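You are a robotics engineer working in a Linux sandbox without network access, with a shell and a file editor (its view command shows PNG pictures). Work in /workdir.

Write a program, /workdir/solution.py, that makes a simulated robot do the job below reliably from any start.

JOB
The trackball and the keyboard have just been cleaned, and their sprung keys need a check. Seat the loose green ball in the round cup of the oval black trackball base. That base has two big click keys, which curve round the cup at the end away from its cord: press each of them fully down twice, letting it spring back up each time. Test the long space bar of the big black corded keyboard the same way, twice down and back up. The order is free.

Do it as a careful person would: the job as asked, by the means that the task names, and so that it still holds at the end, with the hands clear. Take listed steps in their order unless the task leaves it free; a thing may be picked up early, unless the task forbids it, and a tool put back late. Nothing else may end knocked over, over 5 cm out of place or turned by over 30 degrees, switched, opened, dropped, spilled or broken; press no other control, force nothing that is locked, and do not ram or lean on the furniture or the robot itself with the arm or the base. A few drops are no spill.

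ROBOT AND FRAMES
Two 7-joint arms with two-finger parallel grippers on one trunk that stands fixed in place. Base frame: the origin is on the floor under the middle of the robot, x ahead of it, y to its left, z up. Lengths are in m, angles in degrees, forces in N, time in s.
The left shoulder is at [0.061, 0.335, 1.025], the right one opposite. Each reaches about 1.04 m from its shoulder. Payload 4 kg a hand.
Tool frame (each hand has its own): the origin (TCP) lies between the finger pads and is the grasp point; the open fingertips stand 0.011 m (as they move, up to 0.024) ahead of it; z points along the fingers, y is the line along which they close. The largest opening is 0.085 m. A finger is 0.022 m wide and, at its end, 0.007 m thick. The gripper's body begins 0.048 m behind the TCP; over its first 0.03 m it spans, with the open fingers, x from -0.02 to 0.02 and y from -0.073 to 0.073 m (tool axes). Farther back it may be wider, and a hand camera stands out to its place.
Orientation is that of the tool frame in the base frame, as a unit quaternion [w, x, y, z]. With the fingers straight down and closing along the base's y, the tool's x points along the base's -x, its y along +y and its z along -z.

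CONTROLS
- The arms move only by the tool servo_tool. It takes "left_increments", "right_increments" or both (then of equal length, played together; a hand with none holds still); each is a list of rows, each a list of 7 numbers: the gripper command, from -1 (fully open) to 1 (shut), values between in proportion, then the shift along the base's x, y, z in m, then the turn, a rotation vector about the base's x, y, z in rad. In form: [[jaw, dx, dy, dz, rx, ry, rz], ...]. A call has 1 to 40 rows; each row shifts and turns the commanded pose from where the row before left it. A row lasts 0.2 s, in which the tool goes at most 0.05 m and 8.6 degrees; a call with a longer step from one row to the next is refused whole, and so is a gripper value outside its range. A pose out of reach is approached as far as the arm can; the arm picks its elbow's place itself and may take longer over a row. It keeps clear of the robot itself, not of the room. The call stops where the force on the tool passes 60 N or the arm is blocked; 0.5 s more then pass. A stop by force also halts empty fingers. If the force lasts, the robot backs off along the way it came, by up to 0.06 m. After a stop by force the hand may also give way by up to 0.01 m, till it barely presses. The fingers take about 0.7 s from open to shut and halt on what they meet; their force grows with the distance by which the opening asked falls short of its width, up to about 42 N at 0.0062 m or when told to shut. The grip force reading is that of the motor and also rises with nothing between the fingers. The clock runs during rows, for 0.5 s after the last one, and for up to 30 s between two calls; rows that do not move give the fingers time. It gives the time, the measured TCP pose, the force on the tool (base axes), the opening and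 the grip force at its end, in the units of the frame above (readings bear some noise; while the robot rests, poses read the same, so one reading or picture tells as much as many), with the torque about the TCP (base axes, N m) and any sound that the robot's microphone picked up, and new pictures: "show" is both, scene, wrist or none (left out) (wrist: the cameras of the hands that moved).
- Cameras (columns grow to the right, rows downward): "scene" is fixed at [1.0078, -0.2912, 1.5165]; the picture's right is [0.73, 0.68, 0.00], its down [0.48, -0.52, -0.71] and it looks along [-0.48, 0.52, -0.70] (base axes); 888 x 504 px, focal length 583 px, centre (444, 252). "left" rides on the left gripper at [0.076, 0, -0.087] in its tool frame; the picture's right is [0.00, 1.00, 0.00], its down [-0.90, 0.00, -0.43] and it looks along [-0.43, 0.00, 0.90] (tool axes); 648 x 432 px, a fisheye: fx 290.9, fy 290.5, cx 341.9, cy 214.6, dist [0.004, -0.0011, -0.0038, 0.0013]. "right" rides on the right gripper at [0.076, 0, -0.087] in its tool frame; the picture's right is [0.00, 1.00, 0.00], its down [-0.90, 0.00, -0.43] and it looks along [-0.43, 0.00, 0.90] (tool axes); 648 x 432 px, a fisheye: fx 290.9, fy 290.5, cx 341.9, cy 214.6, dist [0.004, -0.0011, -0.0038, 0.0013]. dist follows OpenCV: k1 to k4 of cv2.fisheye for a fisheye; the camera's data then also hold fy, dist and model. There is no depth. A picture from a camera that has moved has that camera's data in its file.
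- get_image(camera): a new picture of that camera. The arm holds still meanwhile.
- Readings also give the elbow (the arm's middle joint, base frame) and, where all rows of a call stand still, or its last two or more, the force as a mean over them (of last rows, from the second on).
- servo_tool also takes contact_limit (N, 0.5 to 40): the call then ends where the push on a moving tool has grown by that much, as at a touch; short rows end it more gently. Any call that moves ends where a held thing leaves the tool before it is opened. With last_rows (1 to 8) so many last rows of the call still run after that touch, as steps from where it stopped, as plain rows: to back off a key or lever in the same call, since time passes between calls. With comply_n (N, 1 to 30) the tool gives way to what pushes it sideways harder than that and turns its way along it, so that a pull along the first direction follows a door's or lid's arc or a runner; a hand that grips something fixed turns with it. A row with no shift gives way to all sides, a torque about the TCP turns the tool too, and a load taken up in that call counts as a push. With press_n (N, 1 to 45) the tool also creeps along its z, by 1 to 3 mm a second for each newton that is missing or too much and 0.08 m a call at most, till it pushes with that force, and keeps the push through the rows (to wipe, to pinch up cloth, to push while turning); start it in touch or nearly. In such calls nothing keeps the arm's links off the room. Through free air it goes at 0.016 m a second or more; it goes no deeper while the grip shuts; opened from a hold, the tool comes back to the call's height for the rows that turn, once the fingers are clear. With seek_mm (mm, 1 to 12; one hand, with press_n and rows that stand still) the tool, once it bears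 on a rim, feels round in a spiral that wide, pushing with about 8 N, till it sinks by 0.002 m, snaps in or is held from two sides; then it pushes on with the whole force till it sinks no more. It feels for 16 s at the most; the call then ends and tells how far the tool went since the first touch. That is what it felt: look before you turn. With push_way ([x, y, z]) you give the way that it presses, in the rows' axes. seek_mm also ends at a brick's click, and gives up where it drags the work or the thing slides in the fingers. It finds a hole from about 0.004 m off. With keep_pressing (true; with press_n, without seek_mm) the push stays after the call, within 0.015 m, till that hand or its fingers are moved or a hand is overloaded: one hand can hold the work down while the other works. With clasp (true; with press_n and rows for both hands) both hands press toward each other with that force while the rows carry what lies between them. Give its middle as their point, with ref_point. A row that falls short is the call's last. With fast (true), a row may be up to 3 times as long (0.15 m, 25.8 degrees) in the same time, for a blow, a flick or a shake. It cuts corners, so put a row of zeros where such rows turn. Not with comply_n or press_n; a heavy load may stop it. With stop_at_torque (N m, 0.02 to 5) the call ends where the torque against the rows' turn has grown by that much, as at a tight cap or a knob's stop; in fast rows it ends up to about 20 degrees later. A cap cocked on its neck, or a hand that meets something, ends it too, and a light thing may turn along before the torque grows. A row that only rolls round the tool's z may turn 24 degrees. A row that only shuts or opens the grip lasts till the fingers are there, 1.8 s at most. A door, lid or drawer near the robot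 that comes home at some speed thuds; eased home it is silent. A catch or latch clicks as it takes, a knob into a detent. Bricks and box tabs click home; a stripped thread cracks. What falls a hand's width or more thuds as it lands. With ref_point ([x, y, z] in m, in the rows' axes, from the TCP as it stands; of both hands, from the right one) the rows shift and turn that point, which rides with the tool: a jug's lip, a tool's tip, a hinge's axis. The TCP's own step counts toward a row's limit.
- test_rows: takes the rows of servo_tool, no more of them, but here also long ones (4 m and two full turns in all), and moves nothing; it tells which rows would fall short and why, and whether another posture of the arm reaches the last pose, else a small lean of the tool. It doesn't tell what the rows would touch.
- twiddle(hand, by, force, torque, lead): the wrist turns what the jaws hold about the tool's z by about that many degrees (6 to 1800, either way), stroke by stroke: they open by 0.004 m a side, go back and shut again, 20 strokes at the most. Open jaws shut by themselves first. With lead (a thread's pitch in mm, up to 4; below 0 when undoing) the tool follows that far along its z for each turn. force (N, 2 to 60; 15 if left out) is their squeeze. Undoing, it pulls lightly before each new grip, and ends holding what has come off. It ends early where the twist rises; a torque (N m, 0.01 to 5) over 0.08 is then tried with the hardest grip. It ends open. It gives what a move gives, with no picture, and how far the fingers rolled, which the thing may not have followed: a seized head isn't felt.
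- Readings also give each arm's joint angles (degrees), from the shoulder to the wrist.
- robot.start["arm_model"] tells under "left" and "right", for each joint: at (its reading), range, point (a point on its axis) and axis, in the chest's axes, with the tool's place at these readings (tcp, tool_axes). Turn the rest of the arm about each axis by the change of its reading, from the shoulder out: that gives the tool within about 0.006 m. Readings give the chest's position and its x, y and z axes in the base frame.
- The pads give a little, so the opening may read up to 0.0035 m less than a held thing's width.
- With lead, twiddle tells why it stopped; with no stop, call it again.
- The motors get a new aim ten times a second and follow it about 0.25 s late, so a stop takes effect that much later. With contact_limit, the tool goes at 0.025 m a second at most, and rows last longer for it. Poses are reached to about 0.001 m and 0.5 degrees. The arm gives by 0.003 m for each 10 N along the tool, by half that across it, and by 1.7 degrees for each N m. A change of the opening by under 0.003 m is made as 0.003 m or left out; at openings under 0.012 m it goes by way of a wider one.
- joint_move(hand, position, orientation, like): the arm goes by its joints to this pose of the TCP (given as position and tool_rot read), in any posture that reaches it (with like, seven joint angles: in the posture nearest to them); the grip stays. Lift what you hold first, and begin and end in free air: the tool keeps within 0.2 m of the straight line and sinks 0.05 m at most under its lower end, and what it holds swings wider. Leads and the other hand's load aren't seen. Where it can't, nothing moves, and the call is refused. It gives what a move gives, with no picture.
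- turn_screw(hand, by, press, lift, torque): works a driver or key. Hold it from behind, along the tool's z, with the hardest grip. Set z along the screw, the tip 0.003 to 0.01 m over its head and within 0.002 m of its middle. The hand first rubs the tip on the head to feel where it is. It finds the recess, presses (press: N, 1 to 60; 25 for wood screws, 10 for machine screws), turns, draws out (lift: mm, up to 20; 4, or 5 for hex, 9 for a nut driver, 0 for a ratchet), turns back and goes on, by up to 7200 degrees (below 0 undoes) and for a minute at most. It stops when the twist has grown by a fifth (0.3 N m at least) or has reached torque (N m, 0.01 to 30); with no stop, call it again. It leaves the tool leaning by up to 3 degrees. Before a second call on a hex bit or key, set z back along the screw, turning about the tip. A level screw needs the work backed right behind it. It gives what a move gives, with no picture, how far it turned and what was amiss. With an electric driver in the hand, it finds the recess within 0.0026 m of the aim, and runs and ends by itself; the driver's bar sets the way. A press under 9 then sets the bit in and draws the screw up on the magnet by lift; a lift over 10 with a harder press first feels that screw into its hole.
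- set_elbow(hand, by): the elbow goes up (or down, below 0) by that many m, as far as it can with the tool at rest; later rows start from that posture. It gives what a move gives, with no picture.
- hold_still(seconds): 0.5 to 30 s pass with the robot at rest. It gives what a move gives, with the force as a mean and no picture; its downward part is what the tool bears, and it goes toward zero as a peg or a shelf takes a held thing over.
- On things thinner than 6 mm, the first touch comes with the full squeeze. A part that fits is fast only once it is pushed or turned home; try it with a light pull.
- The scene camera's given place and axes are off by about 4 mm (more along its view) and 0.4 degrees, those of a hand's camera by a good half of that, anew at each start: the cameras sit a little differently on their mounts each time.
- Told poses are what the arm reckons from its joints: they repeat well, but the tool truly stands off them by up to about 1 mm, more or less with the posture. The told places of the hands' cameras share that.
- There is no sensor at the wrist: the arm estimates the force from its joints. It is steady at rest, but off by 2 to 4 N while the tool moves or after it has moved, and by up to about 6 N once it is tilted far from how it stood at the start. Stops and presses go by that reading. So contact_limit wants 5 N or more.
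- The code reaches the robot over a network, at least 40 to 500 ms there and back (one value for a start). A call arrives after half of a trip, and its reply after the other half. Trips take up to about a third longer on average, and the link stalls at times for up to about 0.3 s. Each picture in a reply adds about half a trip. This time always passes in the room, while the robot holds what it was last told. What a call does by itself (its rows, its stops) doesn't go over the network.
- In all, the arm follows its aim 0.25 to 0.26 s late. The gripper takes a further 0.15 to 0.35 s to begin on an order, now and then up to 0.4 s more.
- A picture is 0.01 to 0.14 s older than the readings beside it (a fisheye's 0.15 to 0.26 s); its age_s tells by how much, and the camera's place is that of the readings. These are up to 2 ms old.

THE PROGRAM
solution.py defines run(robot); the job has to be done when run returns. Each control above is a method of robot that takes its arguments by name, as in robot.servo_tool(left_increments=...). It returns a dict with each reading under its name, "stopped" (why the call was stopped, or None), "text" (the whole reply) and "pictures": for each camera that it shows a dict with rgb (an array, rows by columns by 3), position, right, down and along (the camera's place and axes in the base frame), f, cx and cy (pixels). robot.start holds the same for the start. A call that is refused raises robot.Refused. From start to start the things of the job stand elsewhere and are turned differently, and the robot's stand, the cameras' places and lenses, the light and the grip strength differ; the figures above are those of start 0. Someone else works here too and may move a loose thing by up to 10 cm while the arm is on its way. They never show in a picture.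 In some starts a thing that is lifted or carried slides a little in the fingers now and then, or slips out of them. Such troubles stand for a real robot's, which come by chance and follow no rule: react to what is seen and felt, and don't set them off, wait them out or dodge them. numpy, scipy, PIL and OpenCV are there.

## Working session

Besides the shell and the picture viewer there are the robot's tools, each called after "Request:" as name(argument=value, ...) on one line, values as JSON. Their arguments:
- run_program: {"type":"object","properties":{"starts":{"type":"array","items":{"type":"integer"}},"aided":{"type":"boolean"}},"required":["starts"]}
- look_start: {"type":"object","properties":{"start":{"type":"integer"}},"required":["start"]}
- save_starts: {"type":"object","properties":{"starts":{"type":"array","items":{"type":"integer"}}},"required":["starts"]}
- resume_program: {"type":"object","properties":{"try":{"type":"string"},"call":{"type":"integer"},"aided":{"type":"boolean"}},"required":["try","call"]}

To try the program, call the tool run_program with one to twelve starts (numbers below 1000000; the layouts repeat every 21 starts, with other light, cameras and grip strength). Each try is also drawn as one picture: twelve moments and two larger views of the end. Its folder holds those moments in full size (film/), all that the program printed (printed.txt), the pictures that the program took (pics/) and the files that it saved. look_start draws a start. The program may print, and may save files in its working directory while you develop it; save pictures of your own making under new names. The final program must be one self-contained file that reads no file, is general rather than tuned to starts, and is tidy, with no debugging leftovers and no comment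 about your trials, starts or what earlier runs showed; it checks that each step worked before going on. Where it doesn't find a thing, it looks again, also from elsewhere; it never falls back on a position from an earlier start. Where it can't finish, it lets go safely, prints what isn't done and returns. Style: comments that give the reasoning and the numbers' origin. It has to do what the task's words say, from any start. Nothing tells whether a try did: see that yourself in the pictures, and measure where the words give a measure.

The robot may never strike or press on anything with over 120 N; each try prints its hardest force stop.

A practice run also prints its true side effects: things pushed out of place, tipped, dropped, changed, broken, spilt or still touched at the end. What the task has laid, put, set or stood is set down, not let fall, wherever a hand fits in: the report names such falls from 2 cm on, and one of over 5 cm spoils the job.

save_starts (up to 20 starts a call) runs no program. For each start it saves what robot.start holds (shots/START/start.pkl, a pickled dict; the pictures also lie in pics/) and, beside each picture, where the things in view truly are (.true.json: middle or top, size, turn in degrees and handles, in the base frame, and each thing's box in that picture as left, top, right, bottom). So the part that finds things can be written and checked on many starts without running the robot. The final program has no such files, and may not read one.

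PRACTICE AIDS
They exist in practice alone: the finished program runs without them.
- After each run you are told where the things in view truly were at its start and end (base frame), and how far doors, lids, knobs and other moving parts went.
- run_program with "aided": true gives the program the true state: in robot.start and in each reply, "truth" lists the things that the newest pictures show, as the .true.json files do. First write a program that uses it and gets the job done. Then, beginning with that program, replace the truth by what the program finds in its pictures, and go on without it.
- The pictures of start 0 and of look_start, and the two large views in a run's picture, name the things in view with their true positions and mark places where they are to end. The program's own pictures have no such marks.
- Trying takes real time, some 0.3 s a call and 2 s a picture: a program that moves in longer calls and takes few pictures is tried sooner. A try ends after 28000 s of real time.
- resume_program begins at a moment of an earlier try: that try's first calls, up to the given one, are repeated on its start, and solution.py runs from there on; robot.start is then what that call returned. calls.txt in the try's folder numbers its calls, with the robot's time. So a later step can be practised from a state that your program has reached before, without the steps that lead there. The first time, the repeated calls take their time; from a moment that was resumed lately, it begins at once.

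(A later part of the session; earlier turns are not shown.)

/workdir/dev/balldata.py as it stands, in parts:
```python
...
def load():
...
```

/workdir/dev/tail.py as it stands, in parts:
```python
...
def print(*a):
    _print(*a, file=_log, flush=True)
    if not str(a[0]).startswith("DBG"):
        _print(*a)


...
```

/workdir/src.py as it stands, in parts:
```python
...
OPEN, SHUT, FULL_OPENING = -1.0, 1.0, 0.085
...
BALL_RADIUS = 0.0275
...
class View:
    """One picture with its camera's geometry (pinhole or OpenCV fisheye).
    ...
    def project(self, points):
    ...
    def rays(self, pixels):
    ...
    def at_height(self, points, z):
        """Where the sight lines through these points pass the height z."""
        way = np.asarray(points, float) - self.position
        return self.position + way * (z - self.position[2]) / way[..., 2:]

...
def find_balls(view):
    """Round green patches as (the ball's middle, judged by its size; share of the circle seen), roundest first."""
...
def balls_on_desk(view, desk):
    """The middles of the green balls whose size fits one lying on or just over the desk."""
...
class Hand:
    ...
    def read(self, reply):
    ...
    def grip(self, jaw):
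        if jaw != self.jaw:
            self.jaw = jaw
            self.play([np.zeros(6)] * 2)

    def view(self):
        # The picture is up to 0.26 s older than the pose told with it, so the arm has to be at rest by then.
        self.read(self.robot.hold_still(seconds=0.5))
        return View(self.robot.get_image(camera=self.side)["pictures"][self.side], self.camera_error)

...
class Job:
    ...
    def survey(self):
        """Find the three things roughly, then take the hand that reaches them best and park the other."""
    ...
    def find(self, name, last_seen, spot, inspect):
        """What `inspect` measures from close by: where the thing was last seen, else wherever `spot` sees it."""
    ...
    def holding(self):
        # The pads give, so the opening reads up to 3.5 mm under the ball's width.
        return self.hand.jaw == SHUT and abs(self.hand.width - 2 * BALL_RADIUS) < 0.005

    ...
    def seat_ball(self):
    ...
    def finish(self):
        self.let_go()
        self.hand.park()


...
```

Request:
run_program(starts=[1,6,12], aided=true)

```text
start 1: the program ran to its end; ended at 155 s after 73 calls; force stops 0; side effects: none; picture: runs/023_start1/film.png
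truly, at the start (base frame, m): trackball ball middle [0.469, 0.304, 0.791], turned 76.0 degrees; trackball cup top [0.888, 0.137, 0.775], turned -45.0 degrees; right click key middle [0.877, 0.091, 0.783], slid to -0.0 (shut 0.0, open 0.001); left click key middle [0.841, 0.138, 0.783], slid to -0.0 (shut 0.0, open 0.001); space key middle [0.487, 0.395, 0.788], slid to -0.0 (shut 0.0, open 0.004); f-three key middle [0.528, 0.497, 0.793], slid to -0.0 (shut 0.0, open 0.004); f-two key middle [0.515, 0.511, 0.793], slid to -0.0 (shut 0.0, open 0.004); f-four key middle [0.542, 0.483, 0.793], slid to -0.0 (shut 0.0, open 0.004); f-one key middle [0.502, 0.525, 0.793], slid to -0.0 (shut 0.0, open 0.004); f-five key middle [0.561, 0.462, 0.793], slid to -0.0 (shut 0.0, open 0.004); four key middle [0.511, 0.48, 0.792], slid to -0.0 (shut 0.0, open 0.004); three key middle [0.498, 0.494, 0.792], slid to -0.0 (shut 0.0, open 0.004); five key middle [0.524, 0.467, 0.792], slid to -0.0 (shut 0.0, open 0.004); two key middle [0.485, 0.508, 0.792], slid to -0.0 (shut 0.0, open 0.004); escape key middle [0.476, 0.552, 0.793], slid to -0.0 (shut 0.0, open 0.004); f-six key middle [0.574, 0.449, 0.793], slid to -0.0 (shut 0.0, open 0.004)
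truly, at the end (base frame, m): trackball ball middle [0.469, 0.304, 0.791], turned 76.0 degrees; trackball cup top [0.888, 0.137, 0.775], turned -45.0 degrees; right click key middle [0.877, 0.091, 0.783], slid to -0.0 (shut 0.0, open 0.001); left click key middle [0.841, 0.138, 0.783], slid to -0.0 (shut 0.0, open 0.001); space key middle [0.487, 0.395, 0.788], slid to -0.0 (shut 0.0, open 0.004); control key middle [0.405, 0.481, 0.788], slid to -0.0 (shut 0.0, open 0.004); shift key middle [0.425, 0.488, 0.789], slid to -0.0 (shut 0.0, open 0.004); system key middle [0.421, 0.464, 0.788], slid to -0.0 (shut 0.0, open 0.004); caps key middle [0.436, 0.504, 0.79], slid to -0.0 (shut 0.0, open 0.004); alt key middle [0.438, 0.447, 0.788], slid to -0.0 (shut 0.0, open 0.004); tab key middle [0.448, 0.519, 0.791], slid to -0.0 (shut 0.0, open 0.004); letter z key middle [0.447, 0.465, 0.789], slid to -0.0 (shut 0.0, open 0.004); letter a key middle [0.454, 0.485, 0.79], slid to -0.0 (shut 0.0, open 0.004); backtick key middle [0.459, 0.536, 0.792], slid to -0.0 (shut 0.0, open 0.004); letter q key middle [0.464, 0.502, 0.791], slid to -0.0 (shut 0.0, open 0.004); letter x key middle [0.46, 0.451, 0.789], slid to -0.0 (shut 0.0, open 0.004)
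truly, parts that move: right click key slides from 0 (shut) to 1 (open) mm: -0 at the start, -0 to -0 on the way, -0 at the end; left click key slides from 0 (shut) to 1 (open) mm: -0 at the start, -0 to -0 on the way, -0 at the end; space key slides from 0 (shut) to 4 (open) mm: -0 at the start, -0 to -0 on the way, -0 at the end; f-three key slides from 0 (shut) to 4 (open) mm: -0 at the start, -0 to -0 on the way, -0 at the end; f-two key slides from 0 (shut) to 4 (open) mm: -0 at the start, -0 to -0 on the way, -0 at the end; f-four key slides from 0 (shut) to 4 (open) mm: -0 at the start, -0 to -0 on the way, -0 at the end; f-one key slides from 0 (shut) to 4 (open) mm: -0 at the start, -0 to -0 on the way, -0 at the end; f-five key slides from 0 (shut) to 4 (open) mm: -0 at the start, -0 to -0 on the way, -0 at the end
EXP overview 1 [ 0.4862  0.3949  0.79   -0.8102] [0.8887 0.1372 0.764  0.682 ] [0.4704 0.3015 0.7915]
EXP overview 2 [ 0.4845  0.3942  0.7969 -0.8103] None [0.4668 0.3011 0.7915]
EXP overview 3 [ 0.4906  0.3929  0.7952 -0.8164] [ 0.884  -0.0637  0.764   1.9562] [0.4709 0.3026 0.7915]
EXP overview 4 [ 0.4861  0.395   0.79   -0.8101] [0.8887 0.1375 0.764  0.6728] [0.4705 0.3018 0.7915]
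EXP overview 5 [ 0.489   0.3973  0.7981 -0.8097] [0.2418 0.8633 0.764  4.2962] [0.4704 0.3059 0.7915]
EXP overview 6 [ 0.4866  0.3973  0.7978 -0.8097] [0.8897 0.1384 0.764  0.6726] [0.4674 0.3062 0.7915]
EXP overview 7 [ 0.4893  0.3956  0.797  -0.81  ] [0.8928 0.1379 0.764  0.6705] [0.471  0.3071 0.7915]
EXP overview 8 None [0.8905 0.14   0.764  0.6345] None
EXP overview 9 [ 0.4878  0.3996  0.7998 -0.8106] None [0.4709 0.304  0.7915]
EXP overview 10 None [0.8923 0.1304 0.764  0.2919] None
EXP overview 11 None None [0.4715 0.3085 0.7915]
EXP overview 12 None [0.8924 0.137  0.764  0.538 ] [0.4689 0.3097 0.7915]
EXP overview 13 None None None
EXP overview 14 [ 0.487   0.3956  0.795  -0.8187] None [0.4673 0.3045 0.7915]
EXP overview 15 None None [0.4738 0.3149 0.7915]
EXP overview 16 None None None
EXP wide 17 [ 0.4857  0.3952  0.7894 -0.8106] [0.8876 0.1382 0.7608 0.665 ] [0.4674 0.3027 0.7883]
EXP wide 18 [ 0.4885  0.3996  0.7992 -0.8104] None [0.473  0.303  0.7883]
EXP wide 19 [ 0.4857  0.3953  0.7893 -0.8105] [0.8875 0.1382 0.7608 0.6582] [0.4679 0.3027 0.7883]
EXP wide 20 [ 0.4889  0.3977  0.7983 -0.8104] [0.2438 0.8693 0.7608 4.3704] [0.4699 0.306  0.7883]
EXP wide 21 [ 0.4861  0.3976  0.7984 -0.8106] [0.8913 0.1362 0.7608 0.6654] [0.4666 0.3063 0.7883]
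EXP wide 22 [ 0.4894  0.3957  0.7968 -0.8114] [0.8967 0.1389 0.7608 0.6263] [0.4714 0.309  0.7883]
EXP wide 23 None [0.8948 0.1412 0.7608 0.6442] None
EXP wide 24 [ 0.4878  0.3996  0.7996 -0.8114] None [0.4709 0.3012 0.7883]
EXP wide 25 None [0.8945 0.1275 0.7608 0.2996] None
EXP base [0.8911 0.1366 0.7608 0.6371]

start 6: the program ran to its end; ended at 149 s after 73 calls; force stops 0; side effects: none; picture: runs/023_start6/film.png
truly, at the start (base frame, m): trackball ball middle [0.492, -0.135, 0.791], turned 124.0 degrees; trackball cup top [0.674, -0.532, 0.775], turned -90.0 degrees; right click key middle [0.635, -0.556, 0.783], slid to -0.0 (shut 0.0, open 0.001); left click key middle [0.642, -0.498, 0.783], slid to -0.0 (shut 0.0, open 0.001); space key middle [0.574, -0.065, 0.788], slid to -0.0 (shut 0.0, open 0.004); wrist rest middle [0.533, -0.516, 0.769], turned -97.0 degrees; row seven pad one middle [0.655, -0.648, 0.778], slid to -0.0 (shut 0.0, open 0.002); row seven pad two middle [0.651, -0.672, 0.778], slid to -0.0 (shut 0.0, open 0.002); row seven pad three middle [0.647, -0.696, 0.778], slid to -0.0 (shut 0.0, open 0.002); row seven pad four middle [0.643, -0.72, 0.778], slid to -0.0 (shut 0.0, open 0.002); row seven pad five middle [0.639, -0.744, 0.778], slid to -0.0 (shut 0.0, open 0.002); row six pad one middle [0.683, -0.653, 0.778], slid to -0.0 (shut 0.0, open 0.002); row six pad two middle [0.679, -0.677, 0.778], slid to -0.0 (shut 0.0, open 0.002); row six pad three middle [0.675, -0.701, 0.778], slid to -0.0 (shut 0.0, open 0.002); row seven pad six middle [0.635, -0.768, 0.778], slid to -0.0 (shut 0.0, open 0.002); row six pad four middle [0.671, -0.725, 0.778], slid to -0.0 (shut 0.0, open 0.002)
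truly, at the end (base frame, m): trackball ball middle [0.492, -0.135, 0.791], turned 124.0 degrees; trackball cup top [0.674, -0.532, 0.775], turned -90.0 degrees; right click key middle [0.635, -0.556, 0.783], slid to -0.0 (shut 0.0, open 0.001); left click key middle [0.642, -0.498, 0.783], slid to -0.0 (shut 0.0, open 0.001); space key middle [0.574, -0.065, 0.788], slid to -0.0 (shut 0.0, open 0.004); memory key middle [0.428, 0.504, 0.721], slid to -0.0 (shut 0.0, open 0.001); preset four key middle [0.428, 0.519, 0.721], slid to -0.0 (shut 0.0, open 0.001); preset three key middle [0.428, 0.535, 0.721], slid to -0.0 (shut 0.0, open 0.001); wrist rest middle [0.533, -0.516, 0.769], turned -97.0 degrees; preset two key middle [0.428, 0.55, 0.721], slid to -0.0 (shut 0.0, open 0.001); preset one key middle [0.428, 0.566, 0.721], slid to -0.0 (shut 0.0, open 0.001); desk down key middle [0.428, 0.581, 0.721], slid to -0.0 (shut 0.0, open 0.001); desk up key middle [0.428, 0.597, 0.721], slid to -0.0 (shut 0.0, open 0.001); silver laptop lid middle [0.096, -0.782, 0.877], turned to 106.0 degrees (shut 0.0, open 125.0); keypad enter key middle [0.576, -0.354, 0.788], slid to -0.0 (shut 0.0, open 0.004)
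truly, parts that move: right click key slides from 0 (shut) to 1 (open) mm: -0 at the start, -0 to -0 on the way, -0 at the end; left click key slides from 0 (shut) to 1 (open) mm: -0 at the start, -0 to -0 on the way, -0 at the end; space key slides from 0 (shut) to 4 (open) mm: -0 at the start, -0 to -0 on the way, -0 at the end; row seven pad one slides from 0 (shut) to 2 (open) mm: -0 at the start, -0 to -0 on the way, -0 at the end; row seven pad two slides from 0 (shut) to 2 (open) mm: -0 at the start, -0 to -0 on the way, -0 at the end; row seven pad three slides from 0 (shut) to 2 (open) mm: -0 at the start, -0 to -0 on the way, -0 at the end; row seven pad four slides from 0 (shut) to 2 (open) mm: -0 at the start, -0 to -0 on the way, -0 at the end; row seven pad five slides from 0 (shut) to 2 (open) mm: -0 at the start, -0 to -0 on the way, -0 at the end
EXP overview 1 [ 0.577  -0.07    0.8002 -1.5948] [ 0.6781 -0.5422  0.764  -0.1137] [-0.5481 -0.8204  0.7915]
EXP overview 2 [ 0.5742 -0.0646  0.788  -1.5989] None [ 0.4872 -0.1322  0.7915]
EXP overview 3 [ 0.5753 -0.0688  0.7906 -1.5991] [ 0.6706 -0.5378  0.764   6.0991] [ 0.4898 -0.1414  0.7915]
EXP overview 4 [ 0.577  -0.07    0.8003 -1.5954] [ 0.6781 -0.5429  0.764   6.13  ] [ 0.4936 -0.1441  0.7915]
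EXP overview 5 [ 0.5729 -0.0628  0.7869 -1.5997] None [ 0.491  -0.1242  0.7915]
EXP overview 6 [ 0.5765 -0.0637  0.7896 -1.5991] None [ 0.4945 -0.1282  0.7915]
EXP overview 7 None None [ 0.4877 -0.1322  0.7915]
EXP overview 8 [ 0.5753 -0.0673  0.7878 -1.5989] None [ 0.491  -0.135   0.7915]
EXP overview 9 [ 0.5727 -0.0615  0.7899 -1.5974] None [ 0.4886 -0.1242  0.7915]
EXP overview 10 None None None
EXP overview 11 [ 0.5754 -0.0636  0.7925 -1.5995] [ 0.6725 -0.5272  0.764   6.1845] [ 0.4933 -0.1331  0.7915]
EXP overview 12 [ 0.5763 -0.0634  0.7929 -1.5997] None None
EXP overview 13 [ 0.5731 -0.0634  0.7912 -1.6012] [ 0.6688 -0.523   0.764   6.2098] [ 0.4883 -0.1316  0.7915]
EXP overview 14 [ 0.5733 -0.0621  0.7917 -1.6004] None None
EXP overview 15 [ 0.5776 -0.0655  0.7927 -1.6007] [ 0.6753 -0.5319  0.764  -0.1654] [ 0.4935 -0.1353  0.7915]
EXP overview 16 None [ 0.6761 -0.5339  0.764   0.0433] None
EXP wide 17 [ 0.577  -0.0704  0.7999 -1.5939] [ 0.679  -0.5334  0.7715 -0.1384] [ 0.4962 -0.1389  0.799 ]
EXP wide 18 [ 0.5771 -0.0646  0.7923 -1.5996] [0.6824 0.2321 0.7715 4.2389] [ 0.4899 -0.1426  0.799 ]
EXP wide 19 [ 0.5769 -0.0703  0.7999 -1.594 ] [ 0.679  -0.5333  0.7715 -0.1355] [-0.5337 -0.8017  0.799 ]
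EXP wide 20 [ 0.5755 -0.0635  0.7927 -1.5995] [ 0.6702 -0.5226  0.7715  6.1808] [ 0.494 -0.137  0.799]
EXP wide 21 [ 0.5762 -0.0629  0.7928 -1.5996] None None
EXP wide 22 [ 0.5732 -0.063   0.7911 -1.601 ] [ 0.6668 -0.514   0.7715  5.911 ] [ 0.4863 -0.1283  0.799 ]
EXP wide 23 [ 0.573  -0.0624  0.7917 -1.6017] None None
EXP wide 24 [ 0.5775 -0.0657  0.7925 -1.5996] [ 0.6705 -0.5335  0.7715  6.1275] [ 0.4922 -0.1444  0.799 ]
EXP wide 25 None [ 0.672  -0.5346  0.7715 -0.0691] None
EXP base [ 0.6758 -0.5301  0.7715  6.1323]

start 12: the program ran to its end; ended at 155 s after 73 calls; force stops 0; side effects: none; picture: runs/023_start12/film.png
truly, at the start (base frame, m): trackball ball middle [0.568, 0.129, 0.791], turned 100.0 degrees; trackball cup top [0.674, -0.532, 0.775], turned -90.0 degrees; right click key middle [0.635, -0.556, 0.783], slid to -0.0 (shut 0.0, open 0.001); left click key middle [0.642, -0.498, 0.783], slid to -0.0 (shut 0.0, open 0.001); space key middle [0.574, -0.065, 0.788], slid to -0.0 (shut 0.0, open 0.004); alt key middle [0.575, 0.006, 0.788], slid to -0.0 (shut 0.0, open 0.004); system key middle [0.576, 0.03, 0.788], slid to -0.0 (shut 0.0, open 0.004); letter v key middle [0.593, -0.044, 0.789], slid to -0.0 (shut 0.0, open 0.004); letter c key middle [0.594, -0.025, 0.789], slid to -0.0 (shut 0.0, open 0.004); control key middle [0.577, 0.054, 0.788], slid to -0.0 (shut 0.0, open 0.004); letter b key middle [0.593, -0.063, 0.789], slid to -0.0 (shut 0.0, open 0.004); letter x key middle [0.594, -0.006, 0.789], slid to -0.0 (shut 0.0, open 0.004); letter n key middle [0.592, -0.082, 0.789], slid to -0.0 (shut 0.0, open 0.004); letter z key middle [0.595, 0.013, 0.789], slid to -0.0 (shut 0.0, open 0.004); second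 alt key middle [0.572, -0.137, 0.788], slid to -0.0 (shut 0.0, open 0.004); letter m key middle [0.592, -0.101, 0.789], slid to -0.0 (shut 0.0, open 0.004)
truly, at the end (base frame, m): trackball ball middle [0.568, 0.129, 0.791], turned 100.0 degrees; trackball cup top [0.674, -0.532, 0.775], turned -90.0 degrees; right click key middle [0.635, -0.556, 0.783], slid to -0.0 (shut 0.0, open 0.001); left click key middle [0.642, -0.498, 0.783], slid to -0.0 (shut 0.0, open 0.001); space key middle [0.574, -0.065, 0.788], slid to -0.0 (shut 0.0, open 0.004); memory key middle [0.428, 0.504, 0.721], slid to -0.0 (shut 0.0, open 0.001); preset four key middle [0.428, 0.519, 0.721], slid to -0.0 (shut 0.0, open 0.001); wrist rest middle [0.533, -0.516, 0.769], turned -97.0 degrees; preset three key middle [0.428, 0.535, 0.721], slid to -0.0 (shut 0.0, open 0.001); preset two key middle [0.428, 0.55, 0.721], slid to -0.0 (shut 0.0, open 0.001); preset one key middle [0.428, 0.566, 0.721], slid to -0.0 (shut 0.0, open 0.001); desk down key middle [0.428, 0.581, 0.721], slid to -0.0 (shut 0.0, open 0.001); desk up key middle [0.428, 0.597, 0.721], slid to -0.0 (shut 0.0, open 0.001); silver laptop lid middle [0.096, -0.782, 0.877], turned to 106.0 degrees (shut 0.0, open 125.0); keypad enter key middle [0.576, -0.354, 0.788], slid to -0.0 (shut 0.0, open 0.004); keypad dot key middle [0.566, -0.334, 0.788], slid to -0.0 (shut 0.0, open 0.004)
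truly, parts that move: right click key slides from 0 (shut) to 1 (open) mm: -0 at the start, -0 to -0 on the way, -0 at the end; left click key slides from 0 (shut) to 1 (open) mm: -0 at the start, -0 to -0 on the way, -0 at the end; space key slides from 0 (shut) to 4 (open) mm: -0 at the start, -0 to -0 on the way, -0 at the end; alt key slides from 0 (shut) to 4 (open) mm: -0 at the start, -0 to -0 on the way, -0 at the end; system key slides from 0 (shut) to 4 (open) mm: -0 at the start, -0 to -0 on the way, -0 at the end; letter v key slides from 0 (shut) to 4 (open) mm: -0 at the start, -0 to -0 on the way, -0 at the end; letter c key slides from 0 (shut) to 4 (open) mm: -0 at the start, -0 to -0 on the way, -0 at the end; control key slides from 0 (shut) to 4 (open) mm: -0 at the start, -0 to -0 on the way, -0 at the end
EXP overview 1 [ 0.5724 -0.0644  0.8069 -1.5965] [ 0.674  -0.546   0.764  -0.1087] [0.5654 0.1239 0.7915]
EXP overview 2 [ 0.5715 -0.0668  0.7915 -1.5922] [0.5029 0.4604 0.764  5.3229] None
EXP overview 3 [ 0.5728 -0.0673  0.7952 -1.596 ] [ 0.6734 -0.5334  0.764   6.0923] [0.5663 0.1293 0.7915]
EXP overview 4 [ 0.5724 -0.0644  0.8069 -1.5966] [ 0.6741 -0.5451  0.764   6.1193] [0.5651 0.123  0.7915]
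EXP overview 5 [ 0.5762 -0.0605  0.7978 -1.5919] None [0.5684 0.1303 0.7915]
EXP overview 6 [ 0.5763 -0.0605  0.7988 -1.5909] None None
EXP overview 7 None None [0.5657 0.1293 0.7915]
EXP overview 8 [ 0.5745 -0.0647  0.7946 -1.5886] [ 0.6782 -0.5308  0.764  -0.1528] None
EXP overview 9 [ 0.5767 -0.0587  0.7974 -1.592 ] None [0.5702 0.1288 0.7915]
EXP overview 10 None None None
EXP overview 11 [ 0.5708 -0.0635  0.7946 -1.5952] [ 0.6705 -0.527   0.764  -0.1181] [0.5627 0.1335 0.7915]
EXP overview 12 [ 0.5709 -0.0641  0.793  -1.5943] None [0.5625 0.1306 0.7915]
EXP overview 13 [ 0.5713 -0.0644  0.7934 -1.5954] [ 0.6724 -0.5262  0.764   6.1228] [0.5629 0.1297 0.7915]
EXP overview 14 [ 0.5711 -0.065   0.7934 -1.5948] None [0.563  0.1294 0.7915]
EXP overview 15 [ 0.5713 -0.0644  0.7964 -1.5962] [ 0.6728 -0.5288  0.764  -0.1519] [0.5644 0.1356 0.7915]
EXP overview 16 None [ 0.6718 -0.5297  0.764  -0.1596] None
EXP wide 17 [ 0.5724 -0.0648  0.8063 -1.5964] [ 0.6728 -0.5288  0.7776 -0.1898] [-0.5678 -0.8202  0.8051]
EXP wide 18 [ 0.5709 -0.0638  0.7966 -1.5965] None [0.5587 0.1148 0.8051]
EXP wide 19 [ 0.5724 -0.065   0.806  -1.5964] [ 0.6725 -0.5289  0.7776 -0.1671] [-0.5697 -0.8238  0.8051]
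EXP wide 20 [ 0.5708 -0.0638  0.7948 -1.5949] [ 0.6656 -0.52    0.7776 -0.1127] [0.5615 0.1157 0.8051]
EXP wide 21 [ 0.5709 -0.064   0.7935 -1.595 ] None [0.5621 0.1153 0.8051]
EXP wide 22 [ 0.5714 -0.0642  0.7934 -1.5956] [ 0.6634 -0.5079  0.7776  2.7782] [0.5567 0.1251 0.8051]
EXP wide 23 [ 0.5714 -0.0647  0.7929 -1.5954] None [0.558  0.1255 0.8051]
EXP wide 24 [ 0.5712 -0.0642  0.7966 -1.596 ] [ 0.6645 -0.5315  0.7776 -0.158 ] [0.5603 0.1112 0.8051]
EXP wide 25 None [ 0.6645 -0.533   0.7776  6.1107] None
EXP base [ 0.6731 -0.5297  0.7776  6.1351]
```

```bash
cd /workdir; cat > dev/t13.py <<'EOF'
import sys,pickle,numpy as np,cv2
sys.path.insert(0,'/workdir')
import src
from src import *
pics=pickle.load(open('runs/023_start12/pics.pkl','rb'))
sc=[p for p in pics if p[1]=='scene']
v=View(sc[1][2])
im=np.ascontiguousarray(sc[1][2]['rgb']).copy()
for m,r in find_balls(v):
    p=v.project(m); print(m,r,p, v.at_height(m,0.79))
    cv2.circle(im,tuple(int(x) for x in p),18,(255,0,0),1)
cv2.imwrite('dev/a.png',cv2.resize(im[...,::-1],None,fx=1.5,fy=1.5))
EOF
python3 dev/t13.py; grep -h "DBG survey" runs/01[78]_start*/log.txt
```

```text
[-0.56023189 -0.81179946  0.81028714] 1.717882297029504 [713.87078243  48.88747448] [-0.58981328 -0.84468663  0.79      ]
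[0.56596897 0.13047194 0.80884262] 1.0973322102019738 [406.38734943 442.13338795] [0.56522434 0.12230507 0.79      ]
DBG survey [ 0.4933  0.3966  0.7888 -0.8161] [0.894  0.135  0.7598 0.644 ] [0.4299 0.3338 0.7873]
DBG survey [ 0.4936  0.4002  0.7895 -0.8127] [0.8952 0.1408 0.7605 0.6621] [0.3316 0.5414 0.788 ]
DBG survey [ 0.5683 -0.0626  0.7927 -1.5975] [ 0.669  -0.5253  0.7637  6.1534] [ 0.4922 -0.1637  0.7912]
DBG survey [ 0.5684 -0.0708  0.7994 -1.6048] [ 0.667  -0.5384  0.7704  6.1912] [0.492  0.0729 0.7979]
DBG survey [ 0.4839  0.3967  0.8229 -0.8139] [0.8818 0.137  0.7939 0.6533] [0.5103 0.2506 0.8214]
DBG survey [ 0.5186  0.4279  0.7917 -0.8117] [0.9193 0.1683 0.7627 0.6477] [0.4965 0.3187 0.7902]
DBG survey [ 0.5152  0.4367  0.793  -0.8163] [0.9127 0.1758 0.764  0.6403] [0.3749 0.4522 0.7915]
DBG survey [ 0.4748  0.3903  0.7766 -0.8056] [0.8767 0.1329 0.7476 0.6524] [0.3969 0.3517 0.7751]
DBG survey [ 0.4948  0.392   0.7913 -0.8138] [0.8964 0.1311 0.7623 0.664 ] [0.3812 0.5784 0.7898]
DBG survey [ 0.5249  0.3567  0.7979 -0.8165] [0.9209 0.0957 0.7689 0.6632] [0.3786 0.4754 0.7964]
DBG survey [ 0.4791  0.3964  0.7803 -0.8067] [0.8825 0.1379 0.7513 0.6382] [0.4255 0.3234 0.7788]
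DBG survey [ 0.4886  0.3993  0.7862 -0.8134] [0.8894 0.1391 0.7572 0.6889] [0.4665 0.3071 0.7847]
DBG survey [ 0.5619  0.3883  0.8059 -0.8112] [0.9613 0.1292 0.7769 0.6475] [0.4706 0.3631 0.8044]
DBG survey [ 0.5273  0.4246  0.7933 -0.8133] [0.9288 0.1664 0.7643 0.6822] [0.5128 0.3197 0.7918]
DBG survey [ 0.4819  0.3932  0.7989 -0.8105] [0.8826 0.136  0.7699 0.6616] [0.3171 0.496  0.7974]
DBG survey [ 0.4885  0.3975  0.8151 -0.8126] [0.8878 0.1387 0.7861 0.6875] [0.4842 0.2854 0.8136]
DBG survey [ 0.5699 -0.0731  0.7905 -1.6014] [ 0.6656 -0.5386  0.7615  6.1564] [ 0.4869 -0.1416  0.789 ]
DBG survey [ 0.52    0.431   0.7934 -0.8177] [0.9237 0.1699 0.7644 0.6191] [0.3814 0.4428 0.7919]
```

View /workdir/dev/a.png

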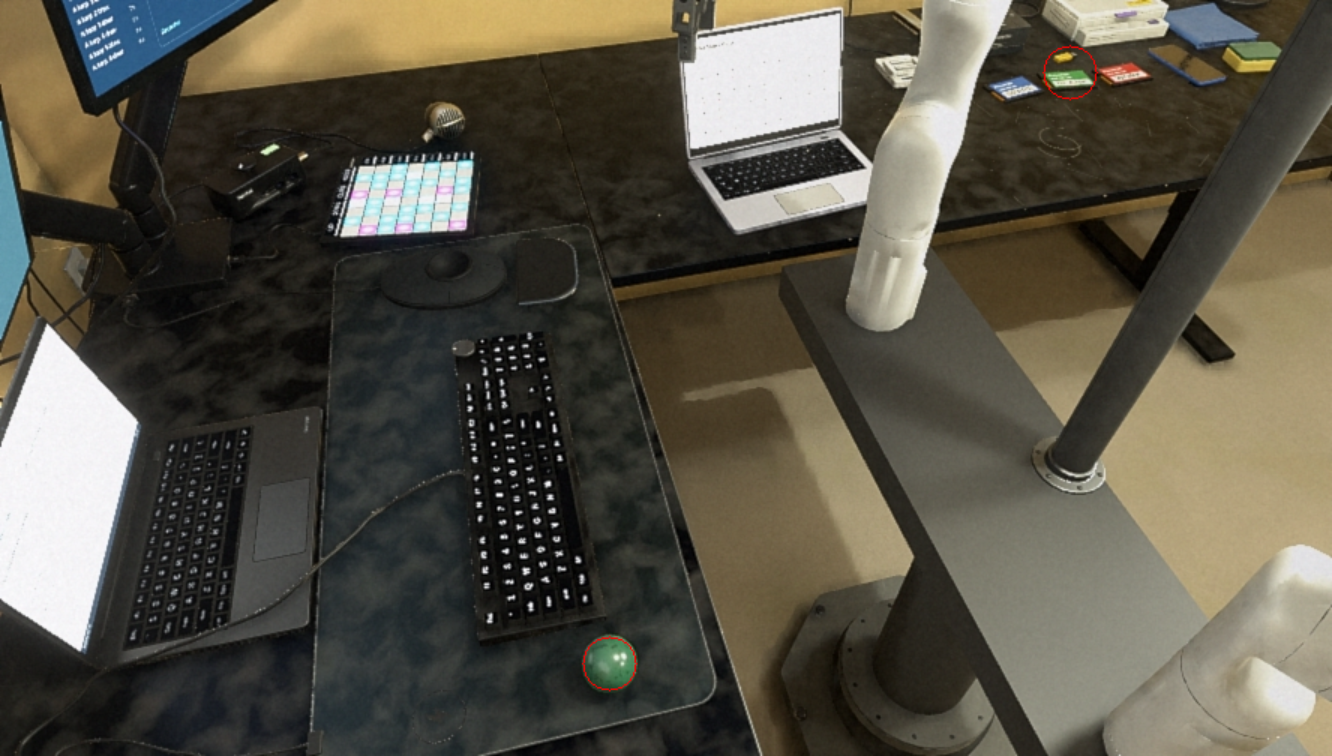

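```bash
cd /workdir; sed -n 272,316p src.py; cat dev/balldata.py | head -60; ls shots | wc -l; ls shots/6 shots/6/pics
```

```text
    for label, box in enumerate(ndimage.find_objects(seeds), 1):
        box = tuple(slice(max(s.start - 8, 0), s.stop + 8) for s in box)
        seed, near = seeds[box] == label, green[box]
        if seed.sum() < 40 or np.percentile(near[seed], 75) < 0.14:
            continue
        patches, _ = ndimage.label(near > (np.median(near[seed]) + np.median(near[~seed])) / 2)
        patch = (patches == 1 + np.argmax(np.bincount(patches[seed], minlength=2)[1:])).astype(np.uint8)
        for outline in cv2.findContours(patch, cv2.RETR_EXTERNAL, cv2.CHAIN_APPROX_NONE)[0]:
            yield outline[:, 0] + [box[1].start, box[0].start]


def find_balls(view):
    """Round green patches as (the ball's middle, judged by its size; share of the circle seen), roundest first."""
    found, pixel = [], 1 / view.focal[0]
    for outline in green_outlines(view):
        # The sight lines round a ball form a cone. Fingers and highlights bite into the outline, so of
        # many cones through three lines take the one that has most lines on it and few outside it.
        rays = view.rays(outline)
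        picks = rays[np.random.default_rng(0).integers(len(rays), size=(300, 3))]
        axes = np.cross(picks[:, 1] - picks[:, 0], picks[:, 2] - picks[:, 0])
        axes *= np.sign(axes @ rays[0])[:, None] / (np.linalg.norm(axes, axis=1, keepdims=True) + 1e-12)
        halves = np.arccos(np.clip((axes * picks[:, 0]).sum(axis=1), -1, 1))[:, None]
        beyond = (np.arccos(np.clip(axes @ rays.T, -1, 1)) - halves) / (0.8 * pixel + 0.015 * halves)
        on = np.abs(beyond) < 1
        rim = rays[on[np.argmax((on.sum(axis=1) - (beyond > 2).sum(axis=1)) * (halves[:, 0] < 0.5))]]
        if len(rim) < 12:
            continue
        axis = np.linalg.lstsq(rim, np.ones(len(rim)), rcond=None)[0]
        half = np.arccos(min(1.0, 1 / np.linalg.norm(axis)))
        roundness = len(rim) / (4 * np.sqrt(2) * max(half / pixel, 1))  # a whole circle has 4 sqrt(2) r pixels
        if half > 5 * pixel and roundness > 0.3:
            found.append((view.position + axis / np.linalg.norm(axis) * BALL_RADIUS / np.sin(half), roundness))
    return sorted(found, key=lambda f: -f[1])


def balls_on_desk(view, desk):
    """The middles of the green balls whose size fits one lying on or just over the desk."""
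    for middle, roundness in find_balls(view):
        # The size gives the distance to about 15 % from afar; from close by it shows if the ball lies on something.
        lying = view.at_height(middle, desk + BALL_RADIUS)
        distance = np.linalg.norm(lying - view.position)
        if roundness > 0.6 and np.linalg.norm(middle - lying) < max(0.05, 0.15 * distance):
            yield middle if distance < 0.3 and middle[2] > lying[2] + 0.008 else lying


import sys,pickle,re,glob,json,numpy as np
sys.path.insert(0,'/workdir')
def load():
    out=[]
    for d in sorted(glob.glob('/workdir/runs/0*_start*')):
        if int(d.split('/')[-1][:3])<15: continue
        try: pics=pickle.load(open(d+'/pics.pkl','rb'))
        except Exception: continue
        L=open(d+'/log.txt').read().splitlines()
        T={};n=None
        for l in L:
            m=re.match(r'DBG (\d+) ',l)
            if m: n=int(m.group(1))
            if 'truth ball [' in l: T[n]=np.array(json.loads(l.split('ball ')[1]))
        for k,c,p in pics:
            if k in T: out.append((d.split('/')[-1]+':%d'%k,p,T[k]))
    for s in range(200):
        try: st=pickle.load(open(f'/workdir/shots/{s}/start.pkl','rb'))
        except Exception: continue
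        b=None
        for c in ['scene','left','right']:
            for t in json.load(open(f'/workdir/shots/{s}/pics/000_{c}.true.json'))['things']:
                if t['name']=='trackball ball': b=np.array(t['centre'])
        if b is not None:
            for c in ['scene','left','right']: out.append((f'shot{s}{c}',st['pictures'][c],b))
    return out
40
shots/6:
pics
start.pkl

shots/6/pics:
000_left.json
000_left.png
000_left.true.json
000_right.json
000_right.png
000_right.true.json
000_scene.json
000_scene.png
000_scene.true.json
```

```bash
cd /workdir; python3 - <<'EOF'
s=open('src.py').read()
old=s[s.index("        axis = np.linalg.lstsq(rim"):s.index("    return sorted(found, key=lambda f: -f[1])")]
new='''        axis = np.linalg.lstsq(rim, np.ones(len(rim)), rcond=None)[0]
        half, axis = np.arccos(min(1.0, 1 / np.linalg.norm(axis))), axis / np.linalg.norm(axis)
        # A flat green thing has an arc or two on some circle; only a ball has its outline on it all round.
        rim = rays[np.abs(np.arccos(np.clip(rays @ axis, -1, 1)) - half) < 0.8 * pixel + 0.015 * half]
        across = np.linalg.svd(axis[None])[2][1:] @ rim.T
        roundness = len(set(np.floor(np.arctan2(*across) / (2 * np.pi) * 20) % 20)) / 20
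        if half > 5 * pixel and roundness > 0.3:
            found.append((view.position + axis * BALL_RADIUS / np.sin(half), roundness))
'''
open('src.py','w').write(s.replace(old,new))
EOF
cat > dev/t14.py <<'EOF'
import sys,pickle,glob,numpy as np
sys.path.insert(0,'/workdir'); sys.path.insert(0,'/workdir/dev')
from src import *
import balldata
D=balldata.load()
for d,b in (('023_start1',[0.469,0.304,0.791]),('023_start6',[0.492,-0.135,0.791]),('023_start12',[0.568,0.129,0.791])):
    for k,c,p in pickle.load(open(f'runs/{d}/pics.pkl','rb')): D.append((f'{d}:{k}{c}',p,np.array(b)))
print(len(D))
tp,fp,miss=[],[],[]
for name,p,b in D:
    v=View(p); hit=False
    for m,r in find_balls(v):
        ang=np.arccos(np.clip(np.dot(m-v.position,b-v.position)/np.linalg.norm(m-v.position)/np.linalg.norm(b-v.position),-1,1))
        d=np.linalg.norm(b-v.position)
        if ang*d<0.03 and not hit: tp.append((r,name,round(d,2))); hit=True
        else: fp.append((r,name,m.round(2).tolist()))
tp.sort(); fp.sort(reverse=True)
print(len(tp),np.percentile([t[0] for t in tp],[1,5,10,25,50,75])); print(tp[:25])
print(len(fp)); 
for f in fp[:25]: print(f)
EOF
python3 dev/t14.py
```

```text
551
449 [0.35 0.5  0.6  0.9  1.   1.  ]
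[(0.35, '016_start7:59', np.float64(0.12)), (0.35, '017_start20:8', np.float64(0.3)), (0.35, '018_start14:11', np.float64(0.29)), (0.35, '023_start12:16', np.float64(0.45)), (0.35, '023_start12:16left', np.float64(0.45)), (0.35, '023_start6:36', np.float64(0.43)), (0.35, '023_start6:36right', np.float64(0.43)), (0.35, '023_start6:63', np.float64(0.43)), (0.35, '023_start6:63right', np.float64(0.43)), (0.4, '018_start14:15', np.float64(0.26)), (0.4, '018_start35:11', np.float64(0.29)), (0.4, '023_start12:10', np.float64(0.45)), (0.4, '023_start12:10left', np.float64(0.45)), (0.45, '017_start18:8', np.float64(0.3)), (0.45, '017_start7:56', np.float64(0.12)), (0.45, '018_start14:5', np.float64(0.38)), (0.45, '018_start23:5', np.float64(0.37)), (0.45, '018_start35:15', np.float64(0.26)), (0.45, '023_start1:33', np.float64(0.5)), (0.45, '023_start1:33right', np.float64(0.5)), (0.5, '016_start10:51', np.float64(0.12)), (0.5, '017_start16:15', np.float64(0.25)), (0.5, '017_start18:11', np.float64(0.24)), (0.5, '017_start18:15', np.float64(0.19)), (0.5, '018_start25:57', np.float64(0.12))]
53
(1.0, 'shot36scene', [0.56, 1.63, 0.47])
(1.0, 'shot17scene', [0.15, -1.17, 0.16])
(0.95, 'shot37scene', [-0.75, -1.42, 0.28])
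(0.95, 'shot16scene', [-1.27, -1.8, -0.01])
(0.9, '023_start1:42right', [0.47, -0.85, 0.03])
(0.9, '023_start1:42', [0.47, -0.85, 0.03])
(0.9, '023_start1:39right', [0.5, -0.87, 0.05])
(0.9, '023_start1:39right', [0.32, -1.09, 0.07])
(0.9, '023_start1:39', [0.5, -0.87, 0.05])
(0.9, '023_start1:39', [0.32, -1.09, 0.07])
(0.85, 'shot16scene', [-1.64, -1.96, -0.12])
(0.65, 'shot27scene', [0.92, 0.84, 1.0])
(0.6, 'shot22scene', [0.54, 1.78, 0.38])
(0.55, 'shot37scene', [1.02, -1.26, 0.54])
(0.55, '018_start35:54', [0.52, -0.06, -0.24])
(0.5, 'shot33scene', [1.07, -1.62, 0.29])
(0.5, '023_start1:22left', [0.59, 1.5, 0.59])
(0.5, '023_start1:22', [0.59, 1.5, 0.59])
(0.45, 'shot3scene', [0.45, -0.64, 0.97])
(0.45, 'shot20scene', [1.93, 1.21, -0.76])
(0.45, '018_start14:53', [0.82, 0.19, 0.81])
(0.4, 'shot3scene', [0.47, -0.62, 1.01])
(0.4, 'shot29scene', [-1.06, -1.43, 0.27])
(0.4, 'shot18scene', [-0.38, -0.83, 0.93])
(0.4, 'shot17scene', [0.65, 1.66, 0.24])
```

```bash
cd /workdir; cat >> dev/t14.py <<'EOF'
print('---- on desk')
bad=0;n=0
for name,p,b in D:
    v=View(p)
    for desk in (0.75,0.764,0.79):
        for x in balls_on_desk(v,desk):
            if np.linalg.norm((x-b)[:2])>0.06: print(name,desk,x.round(3),b); bad+=1
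print('bad',bad)
print('scene shots missing:',[name for name,p,b in D if name.startswith('shot') and name.endswith('scene') and not list(balls_on_desk(View(p),0.764))])
hv=[]
for name,p,b in D:
    v=View(p); d=np.linalg.norm(b-v.position)
    if 0.14<d<0.26 and not name.startswith('shot'):
        px=v.project(b)
        if 200<px[0]<480 and 120<px[1]<400:
            f=find_balls(v); hv.append((f[0][1] if f else 0,name,round(float(d),2),px.round().tolist()))
hv.sort(); print(len(hv)); print(*hv[:12],sep='\n')
EOF
python3 dev/t14.py | sed -n '/---- on desk/,$p'
```

```text
---- on desk
bad 0
scene shots missing: ['shot8scene', 'shot28scene']
85
(0.5, '017_start16:15', 0.25, [259.0, 326.0])
(0.7, '018_start27:15', 0.23, [240.0, 302.0])
(0.85, '017_start11:65', 0.2, [342.0, 171.0])
(0.85, '018_start22:70', 0.22, [341.0, 172.0])
(0.85, '018_start24:63', 0.22, [340.0, 176.0])
(0.9, '015_start1:61', 0.2, [345.0, 169.0])
(0.9, '015_start5:62', 0.2, [341.0, 172.0])
(0.9, '015_start8:63', 0.2, [346.0, 173.0])
(0.9, '016_start10:67', 0.2, [341.0, 170.0])
(0.9, '016_start12:69', 0.2, [340.0, 169.0])
(0.9, '016_start7:68', 0.2, [344.0, 169.0])
(0.9, '017_start13:66', 0.2, [345.0, 171.0])
```

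```bash
cd /workdir; cat > dev/t15.py <<'EOF'
import sys,pickle,json,numpy as np,cv2
sys.path.insert(0,'/workdir')
from src import *
ims=[]
for s in (8,28):
    st=pickle.load(open(f'shots/{s}/start.pkl','rb'))
    for c in ('scene','left','right'):
        v=View(st['pictures'][c])
        print(s,c,[(m.round(3),r) for m,r in find_balls(v)],list(balls_on_desk(v,0.764)))
        for t in json.load(open(f'shots/{s}/pics/000_{c}.true.json'))['things']:
            if t['name']=='trackball ball': print('   ',t)
    ims.append(st['pictures']['scene']['rgb'])
cv2.imwrite('dev/a.png',np.vstack(ims)[...,::-1])
EOF
python3 dev/t15.py
```

```text
8 scene [(array([0.551, 0.302, 0.672]), 1.0)] []
    {'name': 'trackball ball', 'centre': [0.491, 0.154, 0.791], 'size': [0.055, 0.055, 0.055], 'yaw': -110.0, 'tilt': 0, 'foot_top_z': [0.764, 0.819], 'box': [314, 211, 344, 240]}
8 left [(array([0.482, 0.144, 0.809]), 1.0)] [array([0.48703593, 0.15319414, 0.7915    ])]
    {'name': 'trackball ball', 'centre': [0.491, 0.154, 0.791], 'size': [0.055, 0.055, 0.055], 'yaw': -110.0, 'tilt': 0, 'foot_top_z': [0.764, 0.819], 'box': [463, 149, 499, 187]}
8 right [(array([0.494, 0.194, 0.765]), 1.0)] [array([0.48396114, 0.1485397 , 0.7915    ])]
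    {'name': 'trackball ball', 'centre': [0.491, 0.154, 0.791], 'size': [0.055, 0.055, 0.055], 'yaw': -110.0, 'tilt': 0, 'foot_top_z': [0.764, 0.819], 'box': [628, 186, 649, 211]}
28 scene [(array([0.438, 0.416, 0.705]), 0.95)] []
    {'name': 'trackball ball', 'centre': [0.502, 0.322, 0.791], 'size': [0.055, 0.055, 0.055], 'yaw': 29.0, 'tilt': 0, 'foot_top_z': [0.764, 0.819], 'box': [396, 254, 432, 290]}
28 left [(array([0.501, 0.328, 0.802]), 0.95)] [array([0.50142949, 0.32418154, 0.7915    ])]
    {'name': 'trackball ball', 'centre': [0.502, 0.322, 0.791], 'size': [0.055, 0.055, 0.055], 'yaw': 29.0, 'tilt': 0, 'foot_top_z': [0.764, 0.819], 'box': [203, 75, 260, 132]}
28 right [(array([0.503, 0.327, 0.788]), 0.95)] [array([0.50156964, 0.32303405, 0.7915    ])]
    {'name': 'trackball ball', 'centre': [0.502, 0.322, 0.791], 'size': [0.055, 0.055, 0.055], 'yaw': 29.0, 'tilt': 0, 'foot_top_z': [0.764, 0.819], 'box': [574, 180, 606, 218]}
```

View /workdir/dev/a.png

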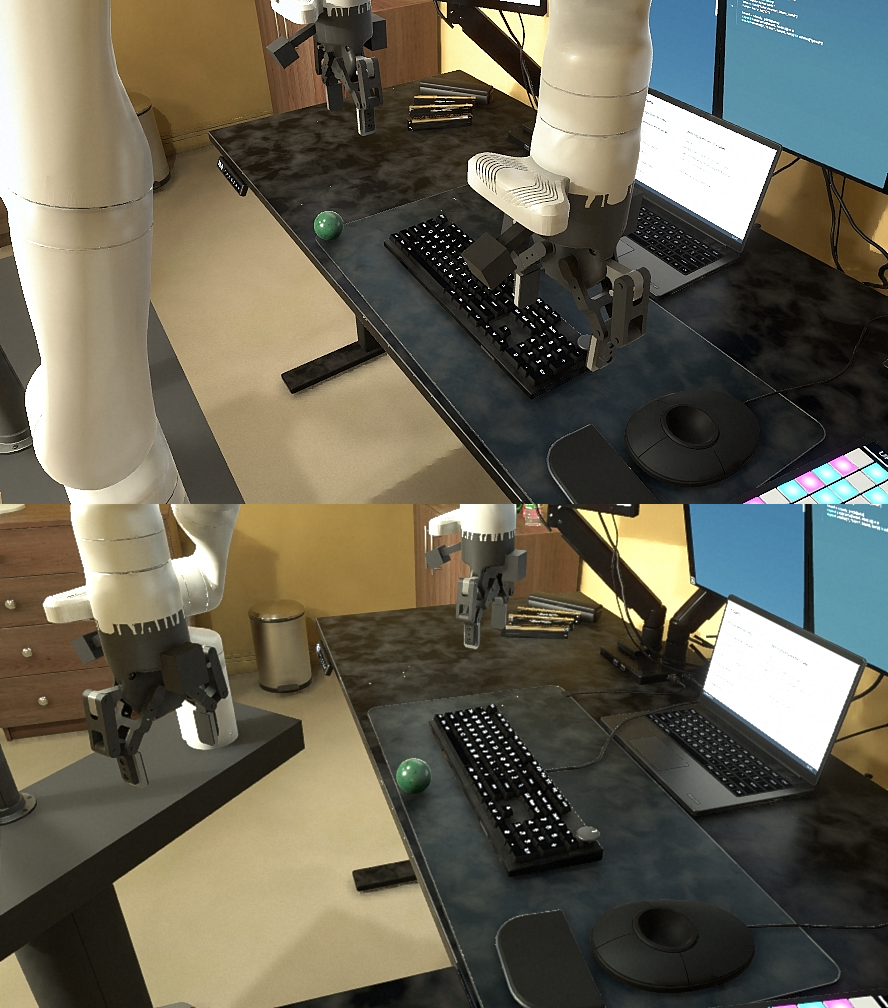

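```bash
cd /workdir; sed -i 's/# The size gives the distance to about 15 % from afar; from close by it shows if the ball lies on something./# From afar the size gives the distance only to a fifth; from close by it shows if the ball lies on something./; s/max(0.05, 0.15 \* distance)/max(0.05, 0.22 * distance)/' src.py; python3 dev/t14.py | sed -n '/---- on desk/,/^[0-9]/p'
cat > dev/exp4.py <<'EOF'


# ---- experiment: the ball is let go of in mid-carry, once
_carry = Job.carry_to
_state = {"n": 0}


def _carry_to(self, point, height, roll=None, speed=0.08, least=0):
    ok = _carry(self, point, height, roll, speed, least)
    _state["n"] += 1
    where = _state.get("where")
    near = np.linalg.norm(np.asarray(point)[:2] - self.base[:2])
    hit = {0: _state["n"] == 1, 1: _state["n"] == 2, 2: height > 0.045 and least == 30, 3: near < 0.01}[where]
    if hit and not _state.get("done"):
        _state["done"] = True
        print("EXP let go at", self.hand.position, "mode", where)
        self.hand.grip(OPEN)
        self.hand.grip(SHUT)
        return self.holding()
    return ok


Job.carry_to = _carry_to


def run(robot):
    import os
    job = Job(robot)
    job.survey()
    b = [t for t in robot.start["truth"] if t["name"] == "trackball ball"]
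    _state["where"] = int(round(abs(robot.start["right_position"][0]) * 1e4)) % 4
    job.keyboard = job.find("keyboard", job.keyboard, job.spot_keyboard, job.inspect_keyboard)
    try:
        job.seat_ball()
        print("done ball")
    except Failed as t:
        print("NOT DONE", t)
    job.finish()
EOF
cat src.py dev/exp4.py dev/tail.py > solution.py
python3 - <<'EOF'
import pickle
for s in range(40):
    st=pickle.load(open(f'/workdir/shots/{s}/start.pkl','rb')); print(s,int(round(abs(st["right_position"][0]) * 1e4)) % 4,end='; ')
EOF
```

```text
---- on desk
018_start27:23 0.79 [ 0.516 -0.191  0.818] [ 0.492 -0.135  0.791]
0 1; 1 0; 2 3; 3 0; 4 0; 5 3; 6 3; 7 2; 8 1; 9 3; 10 3; 11 1; 12 3; 13 0; 14 3; 15 2; 16 1; 17 3; 18 0; 19 0; 20 3; 21 3; 22 2; 23 0; 24 1; 25 0; 26 3; 27 2; 28 3; 29 2; 30 2; 31 0; 32 3; 33 2; 34 1; 35 1; 36 2; 37 0; 38 1; 39 2; 
```

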